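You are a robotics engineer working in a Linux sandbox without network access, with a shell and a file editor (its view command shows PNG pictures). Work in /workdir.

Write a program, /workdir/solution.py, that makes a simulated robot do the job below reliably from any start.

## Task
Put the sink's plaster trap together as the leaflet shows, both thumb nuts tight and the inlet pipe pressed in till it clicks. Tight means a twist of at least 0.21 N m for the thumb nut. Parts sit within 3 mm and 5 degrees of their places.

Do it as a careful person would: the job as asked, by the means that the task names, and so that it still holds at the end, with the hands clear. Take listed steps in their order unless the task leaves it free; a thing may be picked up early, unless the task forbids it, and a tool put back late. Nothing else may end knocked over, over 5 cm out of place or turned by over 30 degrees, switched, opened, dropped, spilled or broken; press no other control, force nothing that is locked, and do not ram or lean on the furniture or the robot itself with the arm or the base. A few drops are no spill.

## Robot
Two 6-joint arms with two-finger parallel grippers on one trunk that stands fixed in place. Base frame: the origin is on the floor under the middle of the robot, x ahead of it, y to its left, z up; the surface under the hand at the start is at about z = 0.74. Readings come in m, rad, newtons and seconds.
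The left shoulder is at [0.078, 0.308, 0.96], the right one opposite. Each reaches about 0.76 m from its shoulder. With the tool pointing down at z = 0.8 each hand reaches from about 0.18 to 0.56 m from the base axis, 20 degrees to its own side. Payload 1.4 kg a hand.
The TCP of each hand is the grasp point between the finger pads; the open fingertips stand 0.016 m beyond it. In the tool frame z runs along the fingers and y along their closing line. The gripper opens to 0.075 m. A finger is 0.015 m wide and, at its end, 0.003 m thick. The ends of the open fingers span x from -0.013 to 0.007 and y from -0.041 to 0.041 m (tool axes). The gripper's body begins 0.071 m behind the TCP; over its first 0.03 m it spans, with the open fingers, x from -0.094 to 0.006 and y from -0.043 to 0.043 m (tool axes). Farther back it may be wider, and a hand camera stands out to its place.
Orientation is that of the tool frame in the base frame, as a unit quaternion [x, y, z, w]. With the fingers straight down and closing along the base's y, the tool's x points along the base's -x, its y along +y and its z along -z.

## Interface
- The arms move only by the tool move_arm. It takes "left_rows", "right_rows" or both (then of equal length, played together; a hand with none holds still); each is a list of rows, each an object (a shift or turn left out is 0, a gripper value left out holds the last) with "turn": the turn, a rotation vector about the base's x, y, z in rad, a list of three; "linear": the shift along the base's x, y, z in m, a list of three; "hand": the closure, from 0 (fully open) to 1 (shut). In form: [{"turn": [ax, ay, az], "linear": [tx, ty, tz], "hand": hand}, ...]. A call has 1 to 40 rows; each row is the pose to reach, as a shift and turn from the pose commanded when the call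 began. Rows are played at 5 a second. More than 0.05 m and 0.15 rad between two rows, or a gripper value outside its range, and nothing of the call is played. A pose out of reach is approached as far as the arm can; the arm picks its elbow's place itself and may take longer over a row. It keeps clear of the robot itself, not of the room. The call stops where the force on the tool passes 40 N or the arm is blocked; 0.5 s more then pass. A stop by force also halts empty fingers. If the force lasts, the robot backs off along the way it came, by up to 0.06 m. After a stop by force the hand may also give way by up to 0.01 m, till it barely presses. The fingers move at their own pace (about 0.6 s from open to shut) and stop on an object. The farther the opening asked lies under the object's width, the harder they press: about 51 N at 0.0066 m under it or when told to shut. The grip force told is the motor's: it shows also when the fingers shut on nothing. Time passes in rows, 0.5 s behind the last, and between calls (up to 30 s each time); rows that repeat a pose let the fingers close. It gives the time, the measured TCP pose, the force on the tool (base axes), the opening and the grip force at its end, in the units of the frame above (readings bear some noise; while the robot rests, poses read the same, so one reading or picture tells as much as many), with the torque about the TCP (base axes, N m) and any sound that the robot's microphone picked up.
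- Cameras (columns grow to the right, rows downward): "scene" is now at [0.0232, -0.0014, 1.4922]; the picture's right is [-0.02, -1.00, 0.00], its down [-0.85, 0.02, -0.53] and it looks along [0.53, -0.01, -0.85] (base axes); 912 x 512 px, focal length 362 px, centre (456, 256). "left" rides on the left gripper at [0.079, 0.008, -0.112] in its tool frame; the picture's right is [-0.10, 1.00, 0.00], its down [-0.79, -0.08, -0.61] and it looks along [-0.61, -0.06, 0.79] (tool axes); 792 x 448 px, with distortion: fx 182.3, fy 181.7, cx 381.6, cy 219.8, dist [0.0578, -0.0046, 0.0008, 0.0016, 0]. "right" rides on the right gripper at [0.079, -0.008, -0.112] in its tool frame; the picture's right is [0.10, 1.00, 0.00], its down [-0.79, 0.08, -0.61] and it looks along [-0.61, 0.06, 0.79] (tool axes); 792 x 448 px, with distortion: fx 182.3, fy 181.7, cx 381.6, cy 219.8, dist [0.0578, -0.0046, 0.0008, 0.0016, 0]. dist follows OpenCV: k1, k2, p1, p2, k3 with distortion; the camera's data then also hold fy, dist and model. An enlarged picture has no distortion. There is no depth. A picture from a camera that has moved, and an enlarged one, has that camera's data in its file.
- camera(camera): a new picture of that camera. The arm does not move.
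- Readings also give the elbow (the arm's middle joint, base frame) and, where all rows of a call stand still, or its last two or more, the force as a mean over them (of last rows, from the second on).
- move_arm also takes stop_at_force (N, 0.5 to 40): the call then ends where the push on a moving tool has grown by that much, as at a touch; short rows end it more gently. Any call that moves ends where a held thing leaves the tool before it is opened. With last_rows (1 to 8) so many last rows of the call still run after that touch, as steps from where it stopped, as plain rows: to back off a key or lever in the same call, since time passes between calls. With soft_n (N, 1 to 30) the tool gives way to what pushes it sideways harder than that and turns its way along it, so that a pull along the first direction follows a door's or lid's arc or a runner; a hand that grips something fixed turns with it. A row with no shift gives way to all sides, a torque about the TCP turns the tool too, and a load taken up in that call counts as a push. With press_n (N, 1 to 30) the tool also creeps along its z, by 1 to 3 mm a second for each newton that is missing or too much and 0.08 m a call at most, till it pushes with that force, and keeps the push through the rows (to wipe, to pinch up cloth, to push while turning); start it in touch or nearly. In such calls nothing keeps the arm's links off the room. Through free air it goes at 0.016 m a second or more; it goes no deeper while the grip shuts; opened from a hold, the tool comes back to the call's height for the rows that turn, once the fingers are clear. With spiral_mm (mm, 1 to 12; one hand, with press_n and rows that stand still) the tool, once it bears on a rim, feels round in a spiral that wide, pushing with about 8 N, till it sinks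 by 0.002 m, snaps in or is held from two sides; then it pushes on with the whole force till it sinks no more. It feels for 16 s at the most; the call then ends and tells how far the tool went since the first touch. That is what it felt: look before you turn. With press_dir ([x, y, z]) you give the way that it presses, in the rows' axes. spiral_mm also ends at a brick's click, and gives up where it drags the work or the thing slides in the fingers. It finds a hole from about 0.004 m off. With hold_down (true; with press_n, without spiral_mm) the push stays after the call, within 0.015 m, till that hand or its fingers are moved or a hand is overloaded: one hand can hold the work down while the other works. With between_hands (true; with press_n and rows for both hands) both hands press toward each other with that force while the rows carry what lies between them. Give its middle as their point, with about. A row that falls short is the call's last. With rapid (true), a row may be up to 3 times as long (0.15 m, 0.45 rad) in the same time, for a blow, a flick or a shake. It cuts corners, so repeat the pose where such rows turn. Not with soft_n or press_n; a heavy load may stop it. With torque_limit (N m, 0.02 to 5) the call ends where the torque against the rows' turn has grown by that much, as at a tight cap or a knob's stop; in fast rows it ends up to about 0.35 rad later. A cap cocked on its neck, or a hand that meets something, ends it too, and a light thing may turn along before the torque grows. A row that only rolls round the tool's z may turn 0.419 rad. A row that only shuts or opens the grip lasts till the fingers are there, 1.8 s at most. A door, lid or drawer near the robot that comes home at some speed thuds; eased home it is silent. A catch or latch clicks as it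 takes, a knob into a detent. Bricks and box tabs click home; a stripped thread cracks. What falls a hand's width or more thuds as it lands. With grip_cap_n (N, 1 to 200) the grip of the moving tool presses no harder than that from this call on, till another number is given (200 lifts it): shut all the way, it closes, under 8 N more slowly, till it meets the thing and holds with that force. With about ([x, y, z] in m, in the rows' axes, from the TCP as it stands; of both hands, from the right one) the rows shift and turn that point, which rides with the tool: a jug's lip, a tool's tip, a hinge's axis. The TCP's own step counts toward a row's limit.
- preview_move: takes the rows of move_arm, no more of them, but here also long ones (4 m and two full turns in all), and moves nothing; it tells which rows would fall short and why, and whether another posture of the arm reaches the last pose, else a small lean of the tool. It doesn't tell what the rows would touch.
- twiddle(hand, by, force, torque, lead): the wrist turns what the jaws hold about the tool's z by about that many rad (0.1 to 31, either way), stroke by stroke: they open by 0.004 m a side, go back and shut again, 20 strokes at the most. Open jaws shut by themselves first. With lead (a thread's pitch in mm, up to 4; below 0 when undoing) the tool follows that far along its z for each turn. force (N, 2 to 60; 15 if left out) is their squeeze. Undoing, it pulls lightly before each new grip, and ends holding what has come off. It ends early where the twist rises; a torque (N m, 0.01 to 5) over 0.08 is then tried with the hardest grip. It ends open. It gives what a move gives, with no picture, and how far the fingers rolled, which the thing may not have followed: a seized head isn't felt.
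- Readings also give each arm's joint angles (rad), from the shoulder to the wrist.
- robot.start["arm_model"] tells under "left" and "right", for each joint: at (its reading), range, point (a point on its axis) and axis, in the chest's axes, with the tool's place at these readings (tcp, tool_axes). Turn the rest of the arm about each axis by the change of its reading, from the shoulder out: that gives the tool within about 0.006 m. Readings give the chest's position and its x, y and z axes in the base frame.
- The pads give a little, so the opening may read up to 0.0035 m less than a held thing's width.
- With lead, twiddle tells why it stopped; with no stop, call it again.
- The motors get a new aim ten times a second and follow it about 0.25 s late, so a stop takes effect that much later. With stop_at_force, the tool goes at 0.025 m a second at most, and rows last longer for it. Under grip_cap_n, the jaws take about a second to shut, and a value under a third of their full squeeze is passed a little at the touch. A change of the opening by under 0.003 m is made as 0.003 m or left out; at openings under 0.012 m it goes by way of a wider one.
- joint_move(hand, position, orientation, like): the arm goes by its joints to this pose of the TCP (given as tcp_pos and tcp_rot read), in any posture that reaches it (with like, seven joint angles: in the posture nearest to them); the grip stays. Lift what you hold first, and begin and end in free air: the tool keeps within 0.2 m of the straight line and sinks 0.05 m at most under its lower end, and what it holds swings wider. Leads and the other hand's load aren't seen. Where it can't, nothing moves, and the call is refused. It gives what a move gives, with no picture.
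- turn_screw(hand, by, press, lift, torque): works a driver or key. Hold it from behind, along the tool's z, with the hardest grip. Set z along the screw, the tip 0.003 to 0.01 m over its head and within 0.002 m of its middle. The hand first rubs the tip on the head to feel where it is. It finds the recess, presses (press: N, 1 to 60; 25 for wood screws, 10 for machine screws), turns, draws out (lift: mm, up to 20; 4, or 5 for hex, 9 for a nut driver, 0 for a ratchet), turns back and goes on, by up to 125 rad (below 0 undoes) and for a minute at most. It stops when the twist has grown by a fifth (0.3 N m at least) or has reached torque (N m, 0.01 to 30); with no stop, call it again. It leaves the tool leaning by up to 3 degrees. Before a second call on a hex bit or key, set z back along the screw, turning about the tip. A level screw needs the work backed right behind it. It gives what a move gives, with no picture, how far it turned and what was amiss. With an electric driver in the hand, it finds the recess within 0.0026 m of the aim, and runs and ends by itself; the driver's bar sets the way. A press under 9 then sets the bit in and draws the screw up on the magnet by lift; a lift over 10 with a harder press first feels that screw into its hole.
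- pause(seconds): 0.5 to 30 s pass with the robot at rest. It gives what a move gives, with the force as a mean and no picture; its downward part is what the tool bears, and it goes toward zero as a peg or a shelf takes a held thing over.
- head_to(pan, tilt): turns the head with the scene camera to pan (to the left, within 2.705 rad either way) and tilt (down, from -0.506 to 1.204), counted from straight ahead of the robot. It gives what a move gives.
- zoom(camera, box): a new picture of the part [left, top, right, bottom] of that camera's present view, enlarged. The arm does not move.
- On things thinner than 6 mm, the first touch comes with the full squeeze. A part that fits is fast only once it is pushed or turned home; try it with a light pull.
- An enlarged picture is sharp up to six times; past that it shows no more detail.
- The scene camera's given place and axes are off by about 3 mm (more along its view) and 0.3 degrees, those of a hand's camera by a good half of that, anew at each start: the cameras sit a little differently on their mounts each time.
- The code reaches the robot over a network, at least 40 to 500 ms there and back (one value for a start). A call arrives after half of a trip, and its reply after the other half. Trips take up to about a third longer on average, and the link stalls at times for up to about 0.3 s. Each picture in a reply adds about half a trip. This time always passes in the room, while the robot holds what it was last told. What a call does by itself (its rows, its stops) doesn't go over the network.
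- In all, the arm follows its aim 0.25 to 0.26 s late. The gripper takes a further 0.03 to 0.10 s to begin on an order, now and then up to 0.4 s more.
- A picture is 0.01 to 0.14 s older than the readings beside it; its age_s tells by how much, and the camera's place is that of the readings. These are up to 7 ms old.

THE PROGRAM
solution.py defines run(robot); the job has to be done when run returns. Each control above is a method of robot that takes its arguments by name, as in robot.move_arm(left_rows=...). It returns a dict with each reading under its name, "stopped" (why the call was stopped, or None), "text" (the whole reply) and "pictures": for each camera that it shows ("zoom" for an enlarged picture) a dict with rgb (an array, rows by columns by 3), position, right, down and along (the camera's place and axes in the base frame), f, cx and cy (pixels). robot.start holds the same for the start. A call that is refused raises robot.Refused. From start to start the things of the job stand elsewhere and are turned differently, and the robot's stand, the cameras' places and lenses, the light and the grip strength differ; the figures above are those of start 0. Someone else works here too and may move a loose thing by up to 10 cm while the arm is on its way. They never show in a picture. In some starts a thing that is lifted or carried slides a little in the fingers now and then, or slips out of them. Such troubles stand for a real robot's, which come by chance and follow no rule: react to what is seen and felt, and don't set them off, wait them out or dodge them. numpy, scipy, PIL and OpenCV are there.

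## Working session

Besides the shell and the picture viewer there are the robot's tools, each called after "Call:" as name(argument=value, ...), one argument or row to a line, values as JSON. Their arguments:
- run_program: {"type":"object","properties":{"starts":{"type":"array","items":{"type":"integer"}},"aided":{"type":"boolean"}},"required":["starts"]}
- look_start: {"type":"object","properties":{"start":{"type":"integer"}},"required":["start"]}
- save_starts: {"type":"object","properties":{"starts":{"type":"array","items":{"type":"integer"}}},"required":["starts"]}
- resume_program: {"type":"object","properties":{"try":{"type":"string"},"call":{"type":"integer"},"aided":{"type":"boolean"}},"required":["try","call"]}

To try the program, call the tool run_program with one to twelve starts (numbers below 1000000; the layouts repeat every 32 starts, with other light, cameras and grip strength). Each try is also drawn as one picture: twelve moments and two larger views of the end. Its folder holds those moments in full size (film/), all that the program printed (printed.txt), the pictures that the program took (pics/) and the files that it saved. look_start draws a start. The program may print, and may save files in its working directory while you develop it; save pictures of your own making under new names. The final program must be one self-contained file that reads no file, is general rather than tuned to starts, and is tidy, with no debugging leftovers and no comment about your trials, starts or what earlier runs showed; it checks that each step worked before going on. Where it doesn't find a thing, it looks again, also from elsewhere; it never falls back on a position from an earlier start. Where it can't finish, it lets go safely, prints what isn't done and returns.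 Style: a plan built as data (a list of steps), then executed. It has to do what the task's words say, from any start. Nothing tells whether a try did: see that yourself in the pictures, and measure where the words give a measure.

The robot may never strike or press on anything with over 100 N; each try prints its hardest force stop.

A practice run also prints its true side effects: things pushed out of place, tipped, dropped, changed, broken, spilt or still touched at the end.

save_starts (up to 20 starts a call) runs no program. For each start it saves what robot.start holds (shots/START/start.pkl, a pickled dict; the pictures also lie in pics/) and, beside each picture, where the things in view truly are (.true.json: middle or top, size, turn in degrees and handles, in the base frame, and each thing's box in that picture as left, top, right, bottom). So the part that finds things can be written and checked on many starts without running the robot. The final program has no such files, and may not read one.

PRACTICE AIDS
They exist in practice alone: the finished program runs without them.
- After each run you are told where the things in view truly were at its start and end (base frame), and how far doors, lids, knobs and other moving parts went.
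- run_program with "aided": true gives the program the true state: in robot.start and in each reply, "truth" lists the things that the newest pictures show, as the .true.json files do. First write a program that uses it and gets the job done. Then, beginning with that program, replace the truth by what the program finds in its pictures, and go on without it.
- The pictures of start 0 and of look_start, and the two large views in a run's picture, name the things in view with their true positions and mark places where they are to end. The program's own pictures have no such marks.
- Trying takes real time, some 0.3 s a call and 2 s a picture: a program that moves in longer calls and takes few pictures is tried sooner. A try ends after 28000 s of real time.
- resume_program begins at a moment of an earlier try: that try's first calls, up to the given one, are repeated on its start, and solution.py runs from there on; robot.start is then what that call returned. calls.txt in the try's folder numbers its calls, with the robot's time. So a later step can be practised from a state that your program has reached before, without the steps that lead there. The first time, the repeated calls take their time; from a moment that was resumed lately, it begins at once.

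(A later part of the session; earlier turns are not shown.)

```bash
cd /workdir; cat src/f_world.py; cat src/d_belief.py
```

```text
# ---------------------------------------------------------------- the room

WORK_AREA = ((0.17, -0.45), (0.85, 0.45))
MIDDLE = on_table(0.45, 0)
GONE, SEEN, FOUND = 0.15, 0.25, 0.33


def turned(rest, step, upto=360):
    return [spin(Z, angle * DEG) @ rest for angle in np.arange(0, upto, step)]


def lying(shape, tilt):
    """The pose of a shape that lies over the table's origin, with its z tilted that far towards x."""
    T = spin(Y, tilt)
    T = shifted(T, -apply(T, shape.middle) * (1, 1, 0))
    return shifted(T, -Z * apply(T, shape.cloud(MM * 2))[:, 2].min())


def loose(shift, turn, tilt=0):
    """Deviations of a thing on the table that may be off by so many mm and degrees."""
    return spread((shift, shift, 0.2 + tilt), (0.1 + tilt, 0.1 + tilt, turn))


def gripped(shift, turn, give=1.0):
    """Deviations of a thing between the pads, which leave it free in their plane and give a little."""
    return spread((shift, 0.5 * give, shift), (give, turn, give))


class World:
    """The robot, and all that its cameras have told about itself and the things before it.

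    Places are those that the scene camera sees, once it has been levelled on the table.
    """

    def __init__(self, robot):
        self.robot, self.belief = robot, Belief()
        self.belief.forget("scene camera", spread((0, 0, 6), (0.35, 0.35, 0)))
        self.arms = {side: Arm(self, side) for side in SIDES}
        self.lenses = {name: {**picture, "rgb": None, "size": np.array(picture["rgb"].shape[1::-1])}
                       for name, picture in robot.start["pictures"].items()}
        self.mounts = {name: View(name, picture).reported for name, picture in robot.start["pictures"].items()}
        for side, arm in self.arms.items():
            self.mounts[side] = inv(arm.reported) @ self.mounts[side]
        self.parts, self.sounds = [], []
        self.table, self.clutter = None, np.zeros((0, 3))

        upright = np.eye(4)
        self.tank = self.add("tank", tank_shape(), turned(upright, 5))
        self.lid = self.add("lid", lid_shape(), turned(upright, 5))
        self.weirs = [self.add(colour + " weir", weir_shape(colour), turned(pose(Z * RACK_FLOOR * MM), 6, 180), 2.5 * DEG)
                      for colour in SLOTS]
        self.basket = self.add("basket", basket_shape(), [upright] + turned(lying(basket_shape(), 87 * DEG), 12))
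        self.nuts = [self.add(name, nut_shape(), [upright]) for name in ("first nut", "second nut")]
        self.pipe = self.add("pipe", pipe_shape(), [upright, lying(pipe_shape(), np.pi)]
                             + turned(lying(pipe_shape(), 83 * DEG), 12))
        self.loose_parts = list(self.parts)
        self.rack = self.add("rack", rack_shape(), [])
        self.leaflet = self.add("leaflet", leaflet_shape(), [])

    def add(self, name, shape, rests, sway=0.0):
        self.parts.append(Part(self.belief, name, shape, np.array(rests), sway))
        return self.parts[-1]

    def known(self, but=()):
        return [part for part in self.parts if part.known() and part not in but]

    def call(self, name, **arguments):
        reply = getattr(self.robot, name)(**arguments)
        self.sounds += re.findall("[a-z]+", str(reply.get("heard") or ""))
        if "t" in reply:
            for arm in self.arms.values():
                arm.read(reply)
        return reply

    # ---- pictures

    def camera_pose(self, camera, reported):
        error = twist(self.belief[camera + " camera"])
        if camera in self.arms:
            arm = self.arms[camera]
            return arm.pose() @ inv(arm.reported) @ reported @ error
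        return MIDDLE @ error @ inv(MIDDLE) @ reported

    def turn_head(self, pan, tilt):
        self.call("head_to", pan=pan, tilt=tilt)
        self.mounts["scene"] = self.wide_view().reported

    def wide_view(self):
        return View("scene", self.call("camera", camera="scene")["pictures"]["scene"])

    def picture(self, camera, points, margin=0.012):
        """An enlarged picture of the points and a margin round them, taken at rest."""
        lens, mount = self.lenses[camera], self.mounts[camera]
        expected = self.arms[camera].reported @ mount if camera in self.arms else mount
        p = apply(inv(self.camera_pose(camera, expected)), points)
        rays = np.clip(p[:, :2] / np.maximum(p[:, 2:], 0.03), -2, 2)
        rays *= 1 + lens.get("dist", [0])[0] * (rays ** 2).sum(1, keepdims=True)
        pixels = np.clip(rays * lens["f"] + (lens["cx"], lens["cy"]), 0, lens["size"])
        extent = np.ptp(pixels, axis=0) + 2 * margin * lens["f"] / max(p[:, 2].mean(), 0.05)
        half = lens["size"] / 2 * np.clip((extent / lens["size"]).max(), 1 / 6, 0.8)
        middle = np.clip((pixels.min(0) + pixels.max(0)) / 2, half, lens["size"] - half)
        box = np.r_[middle - half, middle + half].round(1).tolist()
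        view = View(camera, self.call("zoom", camera=camera, box=box)["pictures"]["zoom"])
        if gap(view.reported, expected)[0] > 3.5 * MM:
            self.call("pause", seconds=3)
            view = View(camera, self.call("zoom", camera=camera, box=box)["pictures"]["zoom"])
        return view

    def hider(self, view, but=()):
        """A test of which points, given in the camera's frame, lie behind known things or the arms."""
        solids = [(part.shape, part.pose()) for part in self.known(but)]
        for side, arm in self.arms.items():
            *frames, tool = arm.links(arm.joints())
            solids.append((hand_shape(round(arm.opening / MM), side != view.camera), tool))
            solids += [] if side == view.camera else zip(LINK_SHAPES, frames)
        camera = self.camera_pose(view.camera, view.reported)
        solids = [(shape, inv(T) @ camera) for shape, T in solids]
        return lambda points: np.any([shape.hides(apply(T, points), T[:3, 3]) for shape, T in solids], 0)

    def prediction(self, view, part):
        """The part's pose before the camera as a function of the belief, and the blocks it depends on."""
        names = [view.camera + " camera"] + part.blocks()
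        names += self.arms[view.camera].blocks() if view.camera in self.arms else []
        return lambda: inv(self.camera_pose(view.camera, view.reported)) @ part.pose(), list(dict.fromkeys(names))

    def fit(self, view, part):
        predict, names = self.prediction(view, part)
        covariance = 1.5 * self.belief.uncertainty(predict, names) + np.diag(spread(0.3, 0.15) ** 2)
        return fit_edges(view, part.shape, predict(), covariance, self.hider(view, [part]))

    def excuses(self, part):
        """Ways in which a part may have moved unseen: what has moved and how far, the support below which
        that is tried, and by how much it has to better it."""
        root = part.root()
        if part.parent in self.arms.values():
            return [(part, gripped(4, 6), 0.5, 0.06), (part, gripped(10, 15), FOUND, 0.15)]
        if root in self.loose_parts and part in (root, self.face(root)):
            return [(root, loose(5, 4), 0.5, 0.06), (root, loose(12, 10), FOUND, 0.21), (root, loose(8, 6, 7), 0.4, 0.21)]
        return []

    def best_fit(self, view, part):
        """Fit a part where it is thought to be and, if that is not borne out well, with more freedom."""
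        fit, before = self.fit(view, part), self.belief.covariance
        if fit is None or fit.shown < (0.06 if fit.support > 0.45 else 0.2):
            return None
        kept = before
        for moved, deviations, enough, gain in self.excuses(part):
            if fit.support < enough:
                self.belief.covariance = before.copy()
                moved.loosen(deviations)
                wider = self.fit(view, part)
                if wider and wider.shown > 0.2 and wider.support > max(SEEN, fit.support) + gain:
                    fit, kept = wider, self.belief.covariance
        self.belief.covariance = kept
        return fit

    def measure(self, view, part):
        """Learn from the part's edges in a picture. True if it shows, False if not, None if its place is hidden."""
        fit = self.best_fit(view, part)
        if fit and fit.support > SEEN:
            self.belief.learn(*self.prediction(view, part), fit)
        return fit and bool(fit.support > SEEN)

    def look(self, camera, parts, margin=0.012):
        """Measure parts in one picture of them; tells of each whether it shows."""
        view = self.picture(camera, np.vstack([apply(part.pose(), part.shape.cloud(0.02)) for part in parts]), margin)
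        return [self.measure(view, part) for part in parts]

    # ---- finding things

    def overview(self):
        (near, right), (far, left) = WORK_AREA
        return self.picture("scene", np.array(list(product((near, far), (right, left), (TABLE,)))))

    def explained(self, view, part, T):
        """Whether known things stand where the part would be at T, or would hide it."""
        marks = apply(inv(self.camera_pose(view.camera, view.reported)) @ T, np.vstack(list(part.shape.marks.values())))
        foot = apply(T, part.shape.middle) * (1, 1, 0) + Z * (TABLE + MM)
        others = [(other.shape, inv(other.pose())) for other in self.known([self.rack] * (part in self.weirs))]
        return self.hider(view)(marks).mean() > 0.85 or any(
            shape.hides(apply(back, [foot]), apply(back, foot + Z))[0] for shape, back in others)

    def face(self, part):
        """What shows of a part: of the closed tank, that is the lid."""
        return self.lid if self.lid.parent is part else part

    def adopt(self, view, part, T, fit):
        """Take a part to be where a fit has shown it."""
        up = (self.camera_pose(view.camera, view.reported) @ fit.C)[2, :3]
        part.put(T, loose(30, 20, 15 * (np.linalg.norm(up - T[2, :3]) > 3 * (DEG + part.sway))))
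        self.belief.learn(*self.prediction(view, self.face(part)), fit)

    def find(self, search, part):
        """Try the likeliest poses in close pictures and keep the best, if any bears out."""
        part.lose()
        face, best = self.face(part), None
        offset = np.eye(4) if face is part else face.relative()
        candidates = [(score, T) for score, T in search.candidates(face.shape, part.rests @ offset, 40)
                      if not self.explained(search.view, face, T)][:8]
        for score, T in candidates:
            if best and (score < 0.7 * candidates[0][0] or (best[2].support > 0.48 and part.shape.symmetry > 1)):
                break
            part.put(T @ inv(offset), loose(search.cell / MM, 4))
            view = self.picture(search.view.camera, apply(T, face.shape.cloud(0.02)), 0.02)
            fit = self.best_fit(view, face)
            if fit and fit.shown > 0.25 and fit.support > (best[2].support if best else FOUND):
                best = view, part.pose(), fit
        part.lose()
        if best:
            self.adopt(best[0], part, *best[1:])

    def search(self, view, region=WORK_AREA, cell=3 * MM):
        return Search(view, self.camera_pose(view.camera, view.reported), region, cell)

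    def find_fixtures(self, wide_view):
        """The rack is where the weirs stand in it, and the leaflet stands behind the tank."""
        weirs = [weir for weir in self.weirs if weir.known()]
        T = on_table(*np.mean([weir.middle() for weir in weirs], 0)[:2], yaw_of(weirs[0].pose()))
        self.rack.put(T, loose(3, 1))
        view = self.picture("scene", apply(T, self.rack.shape.cloud(0.02)), 0.05)
        fit = self.fit(view, self.rack)
        if fit and fit.support > SEEN:
            self.adopt(view, self.rack, T, fit)
        behind = apply(self.tank.pose(), Y * 0.16)[:2]
        self.leaflet.rests = np.array([spin(Z, yaw_of(self.tank.pose()) + turn * DEG) @ spin(X, -LEAFLET_LEAN)
                                       for turn in range(-27, 28, 3)])
        self.find(self.search(wide_view, (behind - 0.135, behind + 0.135), 6 * MM), self.leaflet)

    def stays(self, view, part):
        """Whether a part is about where it was. If the wide picture leaves a doubt, a close one measures it."""
        fit, middle = self.fit(view, part), part.shape.middle
        if fit and fit.support > 0.45:
            if np.linalg.norm(apply(fit.C - self.prediction(view, part)[0](), middle)) < 2 * MM:
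                return True
        return self.look(view.camera, [part], 0.03) != [False]

    def locate(self, view, parts):
        """Check loose parts in a picture, and search it for those that are not where they were."""
        missing = [part for part in parts if not (part.known() and self.stays(view, self.face(part)))]
        for part in missing:
            part.lose()
        search = missing and self.search(view)
        for part in missing:
            self.find(search, part)

    def find_table(self, view):
        """The table top: a rectangle square to the rack, grown from round the parts till it meets an edge."""
        frame = on_table(0, 0, yaw_of(self.rack.pose()))
        feet = apply(inv(frame), np.vstack([apply(part.pose(), part.shape.cloud(0.02)) for part in self.known()]))
        feet = feet[feet[:, 2] < 0.02, :2]
        bounds = np.array([feet.min(0), feet.max(0)])
        image, C = view.balanced(), inv(self.camera_pose(view.camera, view.reported)) @ frame
        grown = bounds.copy()
        for end, axis in product((0, 1), repeat=2):
            out = bounds[end, axis] + np.arange(-0.014, 0.3, 0.002) * (2 * end - 1)
            points = np.zeros((len(out), 120, 3))
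            points[..., axis], points[..., 1 - axis] = out[:, None], np.linspace(*bounds[:, 1 - axis], 120)
            pixels = view.pixels(C, points).astype(np.float32)
            colours = cv2.remap(image, pixels, None, cv2.INTER_LINEAR, borderMode=cv2.BORDER_REPLICATE)
            step = np.percentile(np.abs(colours[3:] - colours[:-3]).max(2), 40, axis=1)
            unseen = view.shows(pixels[3:]).mean(1) < 0.5
            grown[end, axis] = out[np.append((step > 0.03) | unseen, True).argmax()]
        self.table = frame, grown

    def on_top(self, points, margin=0.0):
        frame, (low, high) = self.table
        p = apply(inv(frame), points)[..., :2]
        return ((p > low + margin) & (p < high - margin)).all(-1)

    def find_clutter(self, view):
        """Spots of the table on which the picture shows something that is not a known part."""
        grid = np.stack(np.meshgrid(*(np.arange(low, high, 4 * MM) for low, high in zip(*WORK_AREA)),
                                    TABLE, indexing="ij"), -1)[:, :, 0]
        image = view.balanced()
        odd = (np.ptp(image, axis=2) > 0.2) | (image.max(2) < 0.2) | (view.slopes()[0] > 0.93)
        C = inv(self.camera_pose(view.camera, view.reported))
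        odd = cv2.remap(cv2.blur(odd.astype(np.float32), (4, 4)), view.pixels(C, grid).astype(np.float32),
                        None, cv2.INTER_LINEAR) > 0.5
        odd &= self.on_top(grid, 0.012)
        near = ndimage.binary_dilation(odd, iterations=3)
        known = np.zeros_like(odd)
        known[near] = self.hider(view)(apply(C, grid[near]))
        self.clutter = grid[ndimage.binary_opening(odd & ~ndimage.binary_dilation(known, iterations=3), np.ones((2, 2)))]

    def take_stock(self):
        """With the arms out of the way, bring the places of all loose things up to date."""
        view = self.overview()
        self.locate(view, [part for part in self.loose_parts if part.parent is None])
        self.find_clutter(view)
# ---------------------------------------------------------------- what is known

def spread(shift, turn):
    """Standard deviations of a twist, from mm and degrees."""
    return np.r_[np.ones(3) * shift * MM, np.ones(3) * turn * DEG]


class Belief:
    """One Gaussian over blocks of six errors each: of cameras, of joints and of the parts' poses."""

    def __init__(self):
        self.slices, self.mean, self.covariance = {}, np.zeros(0), np.zeros((0, 0))

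    def __getitem__(self, name):
        return self.mean[self.slices[name]]

    def forget(self, name, deviations, keep=0.0):
        """Let a block fall back, wholly or in part, to zero with the given deviations."""
        if name not in self.slices:
            self.slices[name] = slice(len(self.mean), len(self.mean) + 6)
            self.mean, self.covariance = np.pad(self.mean, (0, 6)), np.pad(self.covariance, (0, 6))
        block = self.slices[name]
        self.mean[block] *= keep
        self.covariance[block] *= keep
        self.covariance[:, block] *= keep
        self.doubt(name, deviations * np.sqrt(1 - keep ** 2))

    def doubt(self, name, deviations):
        """Widen a block by six independent deviations, or along each row of a matrix."""
        block, rows = self.slices[name], np.diag(deviations) if np.ndim(deviations) == 1 else deviations
        self.covariance[block, block] += rows.T @ rows

    def jacobian(self, predict, names):
        """How the pose that predict() returns is twisted by the errors of the named blocks."""
        back, H = inv(predict()), np.zeros((6, len(self.mean)))
        for name, k in product(names, range(6)):
            i = self.slices[name].start + k
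            self.mean[i] += 1e-6
            D = (back @ predict()) / 1e-6
            self.mean[i] -= 1e-6
            H[:, i] = D[0, 3], D[1, 3], D[2, 3], D[2, 1], D[0, 2], D[1, 0]
        return H

    def uncertainty(self, predict, names):
        H = self.jacobian(predict, names)
        return H @ self.covariance @ H.T

    def learn(self, predict, names, fit):
        """Iterated Kalman update with a fit of the pose that predict() returns."""
        before = self.mean.copy()
        for _ in range(3):
            H = self.jacobian(predict, names)
            gain = self.covariance @ H.T @ inv(fit.information @ H @ self.covariance @ H.T + np.eye(6))
            miss = H @ (self.mean - before) - untwist(inv(fit.C) @ predict())
            self.mean = before + gain @ (fit.information @ miss + fit.pull)
        self.covariance -= gain @ fit.information @ H @ self.covariance
        self.covariance = (self.covariance + self.covariance.T) / 2


class Part:
    """A thing with a pose on the table (parent None), in a hand or on another part.
    One that sways can lean about its y axis while it stands on the table."""

    def __init__(self, belief, name, shape, rests, sway=0.0):
        self.belief, self.name, self.shape, self.rests, self.sway = belief, name, shape, rests, sway
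        self.parent = self.local = self.pivot = None

    def put(self, T, deviations, parent=None, pivot=None):
        """Start anew from a pose; its errors are along the parent's axes and about the pivot."""
        self.parent = parent
        self.local = T if parent is None else inv(parent.pose()) @ T
        self.pivot = apply(self.local, self.shape.middle) if pivot is None else pivot
        self.belief.forget(self.name, deviations)
        self.loosen()

    def loosen(self, deviations=np.zeros(6)):
        """Allow that it has moved or swayed unseen."""
        self.belief.doubt(self.name, deviations)
        if self.parent is None:
            axis = self.local[:3, 1] * self.sway
            self.belief.doubt(self.name, np.r_[np.cross(axis, self.pivot - self.local[:3, 3]), axis][None])

    def lose(self):
        self.parent = self.local = None

    def root(self):
        """The part on which this one sits, or else itself."""
        return self.parent if isinstance(self.parent, Part) else self

    def known(self):
        return self.root().local is not None

    def relative(self):
        error = self.belief[self.name]
        return pose(self.pivot + error[:3], error[3:]) @ shifted(self.local, -self.pivot)

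    def pose(self):
        return self.relative() if self.parent is None else self.parent.pose() @ self.relative()

    def steadied(self):
        """Its pose without the sway, which the fingers take out as they shut."""
        T = self.pose()
        return pose(T[:3, 3], Z * yaw_of(T)) if self.parent is None and tilt_of(T) < 4 * self.sway else T

    def middle(self):
        return apply(self.pose(), self.shape.middle)

    def blocks(self):
        return [self.name] + ([] if self.parent is None else self.parent.blocks())
```

```bash
cd /workdir; cat src/a_geometry.py src/b_shapes.py
```

```text
"""Assemble the plaster trap: weirs, strainer basket, lid, thumb nuts and inlet pipe.

Parts are found and measured by fitting their edges to the pictures. Every carry is planned
against a height map of the table, and every fit is aimed by looking at the held part and
its seat in the same pictures. Lengths are in metres unless a name or a docstring says mm.
"""
import re
from contextlib import suppress
from dataclasses import dataclass, field, replace
from functools import cache
from itertools import product

import cv2
import numpy as np
from scipy import ndimage
from scipy.spatial import distance
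from scipy.spatial.transform import Rotation

MM = 0.001
DEG = np.pi / 180
TABLE = 0.74
X, Y, Z = np.eye(3)


class Trouble(Exception):
    """A step could not be carried out as planned."""


# ---------------------------------------------------------------- rigid motions

def pose(shift=(0, 0, 0), turn=(0, 0, 0)):
    """Homogeneous transform from a shift and a rotation vector."""
    T = np.eye(4)
    T[:3, :3] = cv2.Rodrigues(np.array(turn, float))[0]
    T[:3, 3] = shift
    return T


def spin(axis, angle):
    """A turn about an axis through the origin, or a stack of them for an array of angles."""
    x, y, z = axis
    K = np.array([[0, -z, y, 0], [z, 0, -x, 0], [-y, x, 0, 0], [0, 0, 0, 0]])
    angle = np.asarray(angle, float)[..., None, None]
    return np.eye(4) + np.sin(angle) * K + (1 - np.cos(angle)) * (K @ K)


def from_axes(x, y, z, origin):
    T = np.eye(4)
    T[:3] = np.column_stack([x, y, z, origin])
    u, _, v = np.linalg.svd(T[:3, :3])
    T[:3, :3] = u @ v
    return T


def inv(T):
    return np.linalg.inv(T)


def twist(x):
    return pose(x[:3], x[3:])


def untwist(T):
    return np.r_[T[:3, 3], Rotation.from_matrix(T[:3, :3]).as_rotvec()]


def apply(T, points):
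    """Transform points by one pose or by a stack of poses."""
    points = np.asarray(points, float)
    shift = T[..., None, :3, 3] if points.ndim > 1 else T[..., :3, 3]
    return points @ np.swapaxes(T[..., :3, :3], -1, -2) + shift


def shifted(T, by):
    T = T.copy()
    T[..., :3, 3] += by
    return T


def gap(A, B):
    """Distance and angle between two poses."""
    x = untwist(inv(A) @ B)
    return np.linalg.norm(x[:3]), np.linalg.norm(x[3:])


def between(A, B, share):
    turn = Rotation.from_matrix(B[:3, :3] @ A[:3, :3].T).as_rotvec()
    T = pose(turn=turn * share) @ A
    T[:3, 3] = A[:3, 3] + share * (B[:3, 3] - A[:3, 3])
    return T


def yaw_of(T):
    return np.arctan2(T[..., 1, 0], T[..., 0, 0])


def tilt_of(T):
    return np.arccos(np.clip(T[..., 2, 2], -1, 1))


def on_table(x, y, yaw=0.0):
    return pose((x, y, TABLE), Z * yaw)


# ---------------------------------------------------------------- arm kinematics

BASE = np.array([0.06, -0.3, 0.96])
SHOULDER, UPPER_ARM, WRIST_LINK = 0.02, 0.264, 0.074
FOREARM, FOREARM_BEND = np.hypot(0.06, 0.245), np.arctan2(0.06, 0.245)
TCP_OFFSET = np.array([0.044, 0.0, 0.1663])
JOINT_MIN = np.array([-2.583, -1.536, 0.035, -1.536, 0.035, -2.059])
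JOINT_MAX = np.array([3.019, 2.059, 3.054, 1.536, 3.107, 2.059])
DECK_CORNER = np.array([0.162, 0.848])
HAND_BALLS = np.array([(-29, 0, -54, 78), (86, 0, -110, 28), (-44, 0, -200, 80)]) * MM
MIRROR = np.diag([1.0, -1.0, 1.0, 1.0])
SIDES = ("left", "right")


def links(side, q):
    """Poses of the shoulder, elbow, wrist and tool for six joint angles, or for rows of them."""
    q = np.transpose(q)
    shoulder = shifted(spin(Z, q[0]), BASE) @ shifted(spin(Y, q[1]), X * SHOULDER)
    elbow = shoulder @ shifted(spin(Y, q[2]), Z * UPPER_ARM)
    wrist = elbow @ shifted(spin(Y, q[3]), (-0.06, 0, 0.245))
    tool = wrist @ shifted(spin(X, q[4] - np.pi / 2), Z * WRIST_LINK) @ spin(Z, q[5]) @ pose(TCP_OFFSET)
    frames = np.array([shoulder, elbow, wrist, tool])
    return MIRROR @ frames @ MIRROR if side == "left" else frames


def forward(side, q):
    return links(side, q)[3]


def body_gap(T):
    """How far the right hand at T stays from the robot's deck and from its own shoulder."""
    balls = apply(T, HAND_BALLS[:, :3])
    deck = np.linalg.norm(np.maximum(balls[..., ::2] - DECK_CORNER, 0), axis=-1) - HAND_BALLS[:, 3]
    return np.minimum(deck.min(-1), np.linalg.norm(balls[..., 2, :] - BASE, axis=-1) - 0.19)


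def inverse(side, T):
    """Joint angles for a tool pose (or a stack of them), and by what length it is within reach."""
    if side == "left":
        T = MIRROR @ T @ MIRROR
    R = T[..., :3, :3]
    centre = T[..., :3, 3] - R @ TCP_OFFSET - BASE
    heading = np.arctan2(centre[..., 1], centre[..., 0])
    c, s = np.cos(heading), np.sin(heading)
    across = c[..., None] * R[..., 1, :] - s[..., None] * R[..., 0, :]
    pitch = np.arctan2(c * R[..., 0, 2] + s * R[..., 1, 2], R[..., 2, 2])
    pitch = np.where(pitch < -1, pitch + 2 * np.pi, pitch)
    out = np.hypot(centre[..., 0], centre[..., 1]) - SHOULDER - WRIST_LINK * np.sin(pitch)
    up = centre[..., 2] - WRIST_LINK * np.cos(pitch)
    reach = np.hypot(out, up)
    bend = np.arccos(np.clip(
        (reach ** 2 - UPPER_ARM ** 2 - FOREARM ** 2) / (2 * UPPER_ARM * FOREARM), -1, 1))
    shoulder = np.arctan2(out, up) - np.arctan2(
        FOREARM * np.sin(bend), UPPER_ARM + FOREARM * np.cos(bend))
    elbow = bend + FOREARM_BEND
    q = np.stack([heading, shoulder, elbow, pitch - shoulder - elbow,
                  np.arccos(np.clip(across[..., 2], -1, 1)),
                  np.arctan2(across[..., 0], across[..., 1])], -1)
    return q, np.minimum(UPPER_ARM + FOREARM - reach, body_gap(T))
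# ---------------------------------------------------------------- shapes

ROUND = 24


class Shape:
    """Solids, which hide and obstruct things, and edges, which show in pictures. Built in mm."""

    def __init__(self, step=4, middle=(0, 0, 0), symmetry=1):
        self.step, self.middle = step * MM, np.array(middle) * MM
        self.symmetry = symmetry
        self.boxes, self.tubes, self.lines, self.circles = [], [], [], []
        self.marks = {}
        self.clouds = {}

    def turn_between(self, A, B):
        """The angle between two poses, leaving out turns that make no difference to the shape."""
        if self.symmetry == ROUND:
            return tilt_of(inv(A) @ B)
        return min(gap(A @ spin(Z, 2 * np.pi * k / self.symmetry), B)[1] for k in range(self.symmetry))

    def line(self, a, b):
        self.lines.append((np.array(a) * MM, np.array(b) * MM))

    def outline(self, *corners):
        for a, b in zip(corners, corners[1:] + corners[:1]):
            self.line(a, b)

    def wire(self, x, y, z):
        for i, j in product((0, 1), repeat=2):
            self.line((x[0], y[i], z[j]), (x[1], y[i], z[j]))
            self.line((x[i], y[0], z[j]), (x[i], y[1], z[j]))
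            self.line((x[i], y[j], z[0]), (x[i], y[j], z[1]))

    def box(self, x, y, z, edges=True):
        self.boxes.append(np.sort([x, y, z], 1).T * MM)
        if edges:
            self.wire(x, y, z)

    def circle(self, centre, axis, radius):
        self.circles.append((np.array(centre) * MM, axis, radius * MM))

    def tube(self, foot, axis, length, radius, bore=0.0, rims=(0, 1), mouths=()):
        """A cylinder; rims and mouths name the ends whose outer and inner circles show."""
        self.tubes.append((np.array(foot) * MM, axis, length * MM, radius * MM, bore * MM))
        for ends, r in ((rims, radius), (mouths, bore)):
            for end in ends:
                self.circle(foot + np.eye(3)[axis] * length * end, axis, r)

    def mark(self, colour, points):
        """Points at which a picture should show the given colour class."""
        self.marks[colour] = np.array(list(points), float) * MM

    def edges(self, eye, step):
        """Points along the edges and outlines that can be seen from eye, with their directions."""
        lines = list(self.lines)
        for foot, axis, length, radius, _ in self.tubes:
            along = np.eye(3)[axis]
            out = (eye - foot) * (1 - along)
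            ratio = min(radius / np.linalg.norm(out), 0.999)
            out /= np.linalg.norm(out)
            for side in (-1, 1):
                p = foot + radius * (out * ratio + side * np.cross(along, out) * np.sqrt(1 - ratio ** 2))
                lines.append((p, p + along * length))
        a, b = np.array(lines).transpose(1, 0, 2)
        length = np.linalg.norm(b - a, axis=1)
        count = np.rint(length / step).astype(int)
        which = np.repeat(np.arange(len(a)), count)
        share = (np.arange(len(which)) - (np.cumsum(count) - count)[which] + 0.5) / count[which]
        points = [a[which] + share[:, None] * (b - a)[which]]
        directions = [((b - a) / length[:, None])[which]]
        for centre, axis, radius in self.circles:
            angle = np.linspace(0, 2 * np.pi, max(8, int(2 * np.pi * radius / step)), endpoint=False)
            radial = np.roll(np.stack([0 * angle, np.cos(angle), np.sin(angle)], 1), axis, 1)
            points.append(centre + radius * radial)
            directions.append(np.cross(np.eye(3)[axis], radial))
        points, directions = np.vstack(points), np.vstack(directions)
        shown = ~self.hides(points, eye)
        return points[shown], directions[shown]

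    def hides(self, points, eye):
        """Which of the points the solids hide from eye."""
        ray = eye - points
        far = np.linalg.norm(ray, axis=1)
        ray /= far[:, None]
        ray[np.abs(ray) < 1e-9] = 1e-9
        hidden = np.zeros(len(points), bool)
        if self.boxes:
            a, b = (np.array(self.boxes).transpose(1, 0, 2)[:, :, None] - points) / ray
            inside = (np.minimum(np.maximum(a, b).min(2), far) - np.maximum(np.minimum(a, b).max(2), 0))
            hidden |= (inside > 0.3 * MM).any(0)
        for foot, axis, length, radius, bore in self.tubes:
            p, flat = points - foot, 1 - np.eye(3)[axis]
            a, b = -p[:, axis] / ray[:, axis], (length - p[:, axis]) / ray[:, axis]
            A, B, C = ray ** 2 @ flat, (ray * p) @ flat, p ** 2 @ flat
            root = np.sqrt(np.maximum(B * B - A * (C - (radius - 0.1 * MM) ** 2), 0))
            enter = np.maximum(np.maximum(np.minimum(a, b), (-B - root) / A), 0)
            leave = np.minimum(np.minimum(np.maximum(a, b), (-B + root) / A), far)
            widest = np.maximum(A * enter ** 2 + 2 * B * enter, A * leave ** 2 + 2 * B * leave) + C
            hidden |= (leave - enter > 0.3 * MM) & (widest > (bore + 0.1 * MM) ** 2)
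        return hidden

    def cloud(self, step):
        """Points all over the surface of the solids."""
        if step not in self.clouds:
            def spread(a, b):
                return np.linspace(a, b, int(np.ceil(abs(b - a) / step)) + 1)
            points = []
            for low, high in self.boxes:
                grid = np.array(list(product(*map(spread, low, high))))
                points.append(grid[((grid == low) | (grid == high)).any(1)])
            for foot, axis, length, radius, bore in self.tubes:
                for r in spread(bore, radius):
                    angle = np.linspace(0, 2 * np.pi, max(8, int(2 * np.pi * r / step)), endpoint=False)
                    for h in spread(0, length):
                        ring = np.stack([h + 0 * angle, r * np.cos(angle), r * np.sin(angle)], 1)
                        points.append(foot + np.roll(ring, axis, 1))
            self.clouds[step] = np.vstack(points)
        return self.clouds[step]


def ring_of(radius, z, count=8, x=0):
    return [(x + radius * np.cos(a), radius * np.sin(a), z)
            for a in np.arange(count) * 2 * np.pi / count]


SLOTS = {"blue": -28, "yellow": 13, "green": 54}
WEIR_HEIGHTS = {"blue": 76, "yellow": 66, "green": 56}
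RACK_SLOTS = (-40, 0, 40)
FLOOR, RIM, STUD_TOP, STUD_Y, INLET_X, RACK_FLOOR = 4, 84, 104, 64, -62, 6
LID_THICKNESS, COLLAR_TOP, NUT_HEIGHT = 4, 20, 16


def tank_shape():
    """Origin under the middle of the body, x towards the outlet."""
    s = Shape(5, (0, 0, 60))
    s.wire((-96.7, 96.7), (-51.7, 51.7), (0.3, 83.6))
    s.wire((-93.1, 93.1), (-48.1, 48.1), (FLOOR, 83.6))
    s.box((-96.7, 96.7), (-51.7, 51.7), (0.3, FLOOR), edges=False)
    for side in (-1, 1):
        s.box((side * 93.1, side * 96.7), (-51.7, 51.7), (0.3, 83.6), edges=False)
        s.box((-96.7, 96.7), (side * 48.1, side * 51.7), (0.3, 83.6), edges=False)
        s.box((-13.6, 13.6), (side * 51.7, side * 75.5), (72.5, 83.5))
        s.tube((0, side * STUD_Y, 83.5), 2, STUD_TOP - 83.5, 2.3, rims=(1,))
        for slot, face in product(SLOTS.values(), (-1, 1)):
            s.box((slot + 3 * face, slot + 7.1 * face), (side * 42.2, side * 48.1), (FLOOR, 76.3))
    s.tube((INLET_X, 0, FLOOR), 2, 9.4, 25.1, 21.5, rims=(1,), mouths=(1,))
    s.tube((96.7, 0, 52), 0, 12.2, 19.8)
    s.tube((108.9, 0, 52), 0, 15, 16, 12.6, mouths=(1,))
    s.outline((-48, -51.7, 25), (48, -51.7, 25), (48, -51.7, 45), (-48, -51.7, 45))
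    s.mark("dark", product((-75, -45, -10, 30, 75), (-28, 0, 28), (RIM,)))
    return s


def weir_shape(colour):
    """Origin under the middle, x across the plate."""
    height = WEIR_HEIGHTS[colour]
    s = Shape(3, (0, 0, height / 2), 2)
    s.box((-2.5, 2.5), (-47, 47), (0, height))
    s.mark(colour, product((0,), (-40, -20, 0, 20, 40), (height - 1, height - 10, height - 25)))
    return s


def rack_shape():
    s = Shape(4, (0, 0, 10), 2)
    for x in ((-56, -43.1), (-36.9, -3.1), (3.1, 36.9), (43.1, 56)):
        s.box(x, (-35.5, 35.5), (0, 21))
    return s


def basket_shape():
    s = Shape(2.5, (0, 0, 38), ROUND)
    s.tube((0, 0, 0), 2, 63, 21, rims=(0,))
    s.tube((0, 0, 63), 2, 13, 24, 18, mouths=(1,))
    s.mark("red", ring_of(21, 75, 12))
    return s


def lid_shape():
    """Origin under the middle, with the axes of the tank that it closes."""
    s = Shape(4, (0, 0, 8))
    s.box((-97, 97), (-52, 52), (0, LID_THICKNESS))
    for side in (-1, 1):
        s.box((-14, 14), (side * 52, side * 76), (0, LID_THICKNESS))
        s.circle((0, side * STUD_Y, LID_THICKNESS), 2, 3.8)
    s.box((-23, 43), (-6.2, 6.2), (LID_THICKNESS, 25.7))
    s.tube((INLET_X, 0, LID_THICKNESS), 2, COLLAR_TOP - LID_THICKNESS, 20.4, 16.5, mouths=(0, 1))
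    s.mark("dark", [(x, 0, 16) for x in (-15, 0, 15, 35)] + ring_of(18.5, 14, 4, INLET_X)
           + list(product((-8, 8), (-66, 66), (LID_THICKNESS,))))
    s.mark("pale", product((-80, -35, 35, 80), (-40, 40), (LID_THICKNESS,)))
    return s


def nut_shape():
    s = Shape(1.5, (0, 0, NUT_HEIGHT / 2), ROUND)
    s.tube((0, 0, 0), 2, 4, 8, 3.3, rims=())
    s.tube((0, 0, 4), 2, NUT_HEIGHT - 4, 14, 3.3, mouths=(1,))
    s.mark("dark", ring_of(8, 4) + [(0, 0, 0)])
    return s


def pipe_shape():
    """Origin in the middle of the narrow end, z towards the wide end."""
    s = Shape(2.5, (0, 0, 29), ROUND)
    s.tube((0, 0, 0), 2, 40, 16, 13.4, rims=(0,), mouths=(0,))
    s.tube((0, 0, 40), 2, 18, 21, 16, mouths=(1,))
    s.mark("pale", ring_of(8, 22, 4) + ring_of(8, 34, 4))
    return s


LEAFLET_LEAN = 29 * DEG


def leaflet_shape():
    """Origin in the middle of the lower edge, x along it, z up the leaning board."""
    s = Shape(12, (0, 0, 150))
    s.box((-210, 210), (0, 45), (0, 304), edges=False)
    s.outline((-210, 0, 0), (210, 0, 0), (210, 0, 304), (-210, 0, 304))
    s.outline((-201, 0, 7), (201, 0, 7), (201, 0, 273), (-201, 0, 273))
    s.line((-201, 0, 140), (201, 0, 140))
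    s.line((0, 0, 7), (0, 0, 273))
    s.mark("pale", product((-190, -110, -90, -10, 10, 90, 110, 190), (0,), (16, 148)))
    return s


FINGER_STATIONS = ((16, -10, 5, 3), (6, -14, 7, 4), (-8, -26, 7, 8), (-25, -44, 7, 15),
                   (-42, -64, 7, 22), (-60, -92, 7, 28))


@cache
def hand_shape(opening, with_camera):
    """The gripper at an opening in mm, as blocks in the tool frame."""
    s, half = Shape(), opening / 2
    for side in (-1, 1):
        for (z1, *_), (z0, back, front, thick) in zip(FINGER_STATIONS, FINGER_STATIONS[1:]):
            s.box((back, front), (side * (half - 0.5), side * (half + thick)), (z0, z1 + 1), False)
    s.box((-94, 10), (-half - 30, half + 30), (-75, -58), False)
    s.box((-94, 10), (-45, 45), (-101, -75), False)
    s.box((-78, -10), (-34, 34), (-275, -101), False)
    if with_camera:
        s.box((-10, 75), (-14, 14), (-136, -116), False)
        s.box((62, 101), (-24, 24), (-146, -110), False)
    return s


def link_shape(x, z):
    s = Shape()
    s.box(x, (-36, 36), z, False)
    return s


LINK_SHAPES = (link_shape((-36, 36), (0, 300)), link_shape((-90, 30), (-30, 260)),
               link_shape((-36, 36), (-30, 100)))


@cache
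def finger_points(opening):
    """Points on the fingers at an opening in mm, close enough to feel out narrow gaps."""
    stations = np.array(FINGER_STATIONS, float)[::-1]
    points = []
    for z in (16, 10, 3, -5, -14, -24, -35, -47):
        back, front, thick = (np.interp(z, stations[:, 0], column) for column in stations.T[1:])
        for x in np.linspace(back, front, int((front - back) / 8) + 2):
            points += [(x, side * (opening / 2 + out), z) for side in (-1, 1) for out in (0, thick)]
    return np.array(points) * MM


@cache
def palm_points(opening):
    points = hand_shape(opening, True).cloud(22 * MM)
    return points[points[:, 2] < -55 * MM]
```

```bash
cd /workdir; cat dev/jt.py; cat dev/hooks.py; cat dev/head.py; cat dev/ov.sh; dev/ov.sh 038
```

```text
"""jt.py run lo hi: commanded and read joints"""
import sys,cmdq,rec
from trap import *
np.set_printoptions(precision=1,suppress=True,linewidth=170)
run,lo,hi=sys.argv[1],int(sys.argv[2]),int(sys.argv[3]);L=rec.load('/workdir/runs/'+run)
for k,s,rows,r in cmdq.moves(run):
    if lo<=k<=hi:
        q,sp=inverse(s,rows);m=inverse(s,cmdq.tcp(r,s))[0];t0=[x[2]['t'] for x in L[:k] if 't' in x[2]][-1]
        print(k,s[0],len(rows),'rows dt %.1f'%(r['t']-t0),'cmd',q[-1]/DEG,'read-cmd',(m-q[-1])/DEG,'d',(cmdq.tcp(r,s)-rows[-1])[:3,3]/MM,'min spare %.1f'%(sp.min()/MM))
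"""Development logging and overlays, patched onto trap.py."""
import sys,time,pickle,os,numpy as np,cv2,trap
from trap import *
from PIL import Image
np.set_printoptions(precision=1,suppress=True,linewidth=170)
KEEP={'dir':None,'depth':0}
def short(T): return '(%.1f %.1f %.1f y%.1f t%.1f)'%(*(T[:3,3]*1000),yaw_of(T)/DEG,tilt_of(T)/DEG)
def say(*a): print('  '*KEEP['depth']+' '.join(map(str,a)))
def overlay(view,items,path):
    im=np.clip(view.rgb,0,255).astype(np.uint8).copy()
    for pixels,col in items:
        for u in pixels:
            if abs(u).max()<3000: cv2.circle(im,(int(u[0]*16),int(u[1]*16)),14,col,-1,cv2.LINE_AA,4)
    Image.fromarray(im).save(path,quality=88)
def show(h,tank):
    if h is None: return 'NONE'
    t=h.part.pose()@h.grasp.take;g=(h.goal if h.step is None else tank.pose()@h.goal);gt=g@h.grasp.hold
    return '%s %s take%s q%s spare %.0f -> %s %s q%s spare %.0f'%(h.arm.side,h.part.name+(' skew %d'%h.grasp.skew if h.grasp.skew else ''),short(t@spin(Y,np.pi)),h.arm.reach(t)[0]/DEG//1,h.arm.reach(t)[1]*1000,'seat' if h.step else 'spot',short(g),h.arm.reach(gt)[0]/DEG//1,h.arm.reach(gt)[1]*1000)
def wrap(cls,name,before=None,after=None):
    if not hasattr(cls,name): return
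    f=getattr(cls,name)
    def g(self,*a,**k):
        if before: say(before(self,*a,**k));KEEP['depth']+=1
        try: r=f(self,*a,**k)
        except Trouble as e:
            if not getattr(e,'told',0): say('TROUBLE',name,e);e.told=1
            raise
        finally: KEEP['depth']-=bool(before)
        if after:
            m=after(self,r,*a,**k)
            if m: say(m)
        return r
    setattr(cls,name,g)
def armstate(a,r,what):
    n=getattr(a.world.robot,'n',0);s='%s #%d %s at %s err %s'%(what,n,a.side[0],a.pose()[:3,3]*1000,(a.pose()-a.target())[:3,3]*1000)
    if r: s+=' F %s w %.1f'%(np.array(r[a.side+'_wrist_force']),a.opening*1000)+(' STOP '+r['stopped'] if r['stopped'] else '')
    if r and r.get('heard'): s+=' sound '+str(r['heard'])
    w=a.world
    if a.held and a.held is not w.tank and w.tank.local is not None and a.held.local is not None:
        T=inv(w.tank.pose())@a.held.pose()
        if np.abs(T[:2,3]).max()<.1: s+=' in tank '+short(T)
    return s
def install(save=None):
    KEEP['dir']=save
    fit0=World.fit;pic0=World.picture
    def picture(self,*a,**k):
        v=pic0(self,*a,**k);v.n=getattr(self.robot,'n',0);v.items=[];return v
    def fit(self,view,part):
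        pred=self.prediction(view,part)[0]();f=fit0(self,view,part)
        if f is None: say('. #%d %s %s: none'%(getattr(view,'n',0),view.camera,part.name));return f
        if KEEP['dir'] and hasattr(view,'n'):
            solids=[c.cell_contents for c in self.hider(view,[part]).__closure__][0]
            names={id(p.shape):p.name for p in self.parts}
            pickle.dump(dict(n=view.n,part=part.name,camera=view.camera,pred=pred,C=f.C,support=f.support,cov=1.5*self.belief.uncertainty(*self.prediction(view,part))+np.diag(spread(.3,.15)**2),cam=self.camera_pose(view.camera,view.reported),solids=[(names.get(id(sh)) or (sh.boxes,sh.tubes),T) for sh,T in solids]),open(KEEP['dir']+'/fits.pkl','ab'))
        m=part.shape.middle;d=(apply(f.C,m)-apply(pred,m))@self.camera_pose(view.camera,view.reported)[:3,:3].T
        say('. #%d %s %s: sup %.2f shown %.2f d %s r %.1f'%(getattr(view,'n',0),view.camera,part.name,f.support,f.shown,d*1000,part.shape.turn_between(pred,f.C)/DEG))
        if KEEP['dir'] and hasattr(view,'items'):
            view.items=[i for i in view.items if i[2] is not part]+[(edge_model(view,part.shape,f.C,self.hider(view,[part]))[0],(255,0,255) if f.support>SEEN else (255,0,0),part)]
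            overlay(view,[i[:2] for i in view.items],'%s/o%04d.jpg'%(KEEP['dir'],view.n))
        return f
    World.fit=fit;World.picture=picture
    for name in('go','slide','shake','grip','bear'): wrap(Arm,name,after=lambda s,r,*a,name=name,**k:armstate(s,r,name))
    if not hasattr(trap,'Fitter'): return
    for name in('take','lift','seat','set_down','drag','release','survey','enter','lower','stroke','screw','press','withdraw','hunt','inspect'): wrap(Fitter,name,before=lambda s,*a,name=name,**k:name.upper())
    wrap(Fitter,'make',before=lambda s,h:'HOP '+show(h,s.tank))
    wrap(Arm,'roll_torque',after=lambda s,r,reply:'> %.0f:%.2f'%(s.roll(),r))
    wrap(Fitter,'inspect',after=lambda s,r,step:'off %s %s %s'%(step.part.name,step.part.parent is s.tank and round(s.height(step)/MM,1),step.done))
    wrap(Fitter,'survey',after=lambda s,r,a:'offsets %s base %s'%(a.offsets()/DEG,a.belief[a.side+' base']/spread(1,1)))
    wrap(World,'take_stock',before=lambda s,*a:'STOCK',after=lambda s,r,*a:'known '+' '.join(p.name+short(p.pose()) for p in s.known())+' clutter %d'%len(s.clutter))
def checkpoint(f,extra=None):
    r=f.world.robot;f.world.robot=None;pickle.dump((f,extra),open('ck_%d.pkl'%r.n,'wb'));f.world.robot=r;say('CHECKPOINT',r.n)
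def restore(run,n,robot):
    f,extra=pickle.load(open('/workdir/runs/%s/ck_%d.pkl'%(run,n),'rb'));f.world.robot=robot;robot.n=n;f.planner=Planner(f.world)
    if not hasattr(f,'unsurveyed'): f.unsurveyed=[]
    f.hops=f.troubles=0
    class Stub: start=pickle.load(open('/workdir/shots/0/start.pkl','rb'))
    for p,q in zip(f.world.parts,World(Stub).parts): p.shape,p.rests,p.sway=q.shape,(q.rests if len(q.rests) else p.rests),q.sway
    return f,extra
def fits(run,folder=None):
    """The dumped fits of a run, each with its view() and hidden()."""
    import rec
    class Stub: start=pickle.load(open('/workdir/shots/0/start.pkl','rb'))
    shapes={p.name:p.shape for p in World(Stub).parts};L=rec.load('/workdir/runs/'+run)
    first=len(open('/workdir/runs/'+run+'/calls.txt').readlines())-(len(L)-1);out=[];f=open((folder or '/workdir/runs/'+run+'/ov')+'/fits.pkl','rb')
    while True:
        try: d=pickle.load(f)
        except EOFError: return out
        def solid(x):
            if isinstance(x,str): return shapes[x]
            s=Shape();s.boxes,s.tubes=x;return s
        d['shape']=shapes[d['part']]
        d['view']=lambda d=d:View(d['camera'],list(rec.filled(L[d['n']-first][2])['pictures'].values())[0])
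        d['hidden']=lambda points,d=d:np.any([solid(x).hides(apply(T,points),T[:3,3]) for x,T in d['solids']],0)
        out.append(d)
def truth(w,*names):
    r=w.call('camera',camera='scene');T=r.get('truth') or [];T=T if isinstance(T,list) else T.get('things',[])
    tank=[t for t in T if t['name']=='trap tank']
    if not tank: return say('truth: no tank')
    B=on_table(*tank[0]['centre'][:2],tank[0]['yaw']*DEG)@pose((-.0135,0,0))
    say('TRUTH tank',tank[0]['centre'],tank[0]['yaw'],tank[0]['tilt'],'|',' '.join('%s %s y%s t%s'%(t['name'],apply(inv(B),t['centre'])*1000,t['yaw'],t['tilt']) for t in T if any(n in t['name'] for n in names) and np.abs(apply(inv(B),t['centre'])[:2]).max()<.1))
def harness(robot,resume=None,skip=(),checks=True,upto=9,most=5000):
    """Runs the real job with logging; resume=(run,n) goes on from a checkpoint."""
    import rec,traceback
    out=sys.stdout;sys.stdout=open('log.txt','w',buffering=1);os.mkdir('ov');install('ov');robot=rec.Recorder(robot)
    stock=World.take_stock;box={}
    def take_stock(w):
        if checks and not box.pop('fresh',0): checkpoint(box['f'],box['steps'])
        stock(w)
    World.take_stock=take_stock
    try:
        if resume:
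            f,steps=restore(*resume,robot);box['fresh']=1;new=assembly(f.world)
            if isinstance(steps,list):
                old={x.name:x for x in steps};steps=[s for s in new if s.name in old]
                for s in steps: s.done=getattr(old[s.name],'done',False)
            else: steps=[s for s in new if s.part.parent is not f.tank]
        else: f=Fitter(robot);steps=assembly(f.world);f.begin()
        steps[:]=[s for s in steps if s.part.name not in skip];box.update(f=f,steps=steps)
        advance=Fitter.advance
        def limited(self,steps):
            if steps[0].number>upto or robot.n>most: steps.clear()
            else: say('AT #%d'%robot.n,time.strftime('%H:%M:%S'),'cpu %.0f'%time.process_time());advance(self,steps)
        Fitter.advance=limited
        f.carry_out(steps);print('FINAL #%d'%robot.n)
    except Exception: traceback.print_exc(limit=-3,file=sys.stdout)
import os;os.environ['OMP_NUM_THREADS']='1'
import sys; sys.path.insert(0,'/workdir/dev')
from trap import *
import rec,hooks,time,traceback
#!/bin/bash
# ov.sh run: troubles per start
for d in /workdir/runs/$1*; do echo -n "${d##*/}: hops $(grep -c '^HOP' $d/log.txt) done $(grep -c ^Done $d/log.txt) "; awk '{if(match($0,/#[0-9]+/)) n=substr($0,RSTART,RLENGTH)} /^Trying again/{sub(/Trying again: (the )?/,""); if($0!=p) printf "| %s %s ",n,$0; p=$0} /^HOP/{p=""} /Error|Refused/{print} /^FINAL/&&/False/{print}' $d/log.txt; echo; done
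038_start102: hops 7 done 3 | #116 green weir sticks. | #132 fingers miss the green weir. 
038_start107: hops 10 done 3 | #52 yellow weir sticks. | #134 fingers miss the green weir. | #141 right arm does not reach the place. 
038_start130: hops 12 done 0 | #73 yellow weir is not in the fingers. | #137 fingers miss the blue weir. | #149 fingers miss the blue weir. | #163 fingers miss the blue weir. | #177 fingers miss the blue weir. | #192 fingers miss the blue weir. | #202 blue weir is not where it was. | #227 yellow weir is not where it was. 
038_start43: hops 15 done 1 | #54 yellow weir sticks. | #71 blue weir sticks. | #101 blue weir is not in the fingers. | #139 right arm does not reach the place. | #161 right arm does not reach the place. | #177 fingers miss the green weir. | #187 right arm does not reach the place. | #201 left arm does not reach the place. | #208 left arm does not reach the place. | #220 green weir is not where it was. | #235 fingers miss the green weir. 
038_start75: hops 4 done 3 
038_start98: hops 9 done 3 | #136 green weir is not in the fingers. 
```

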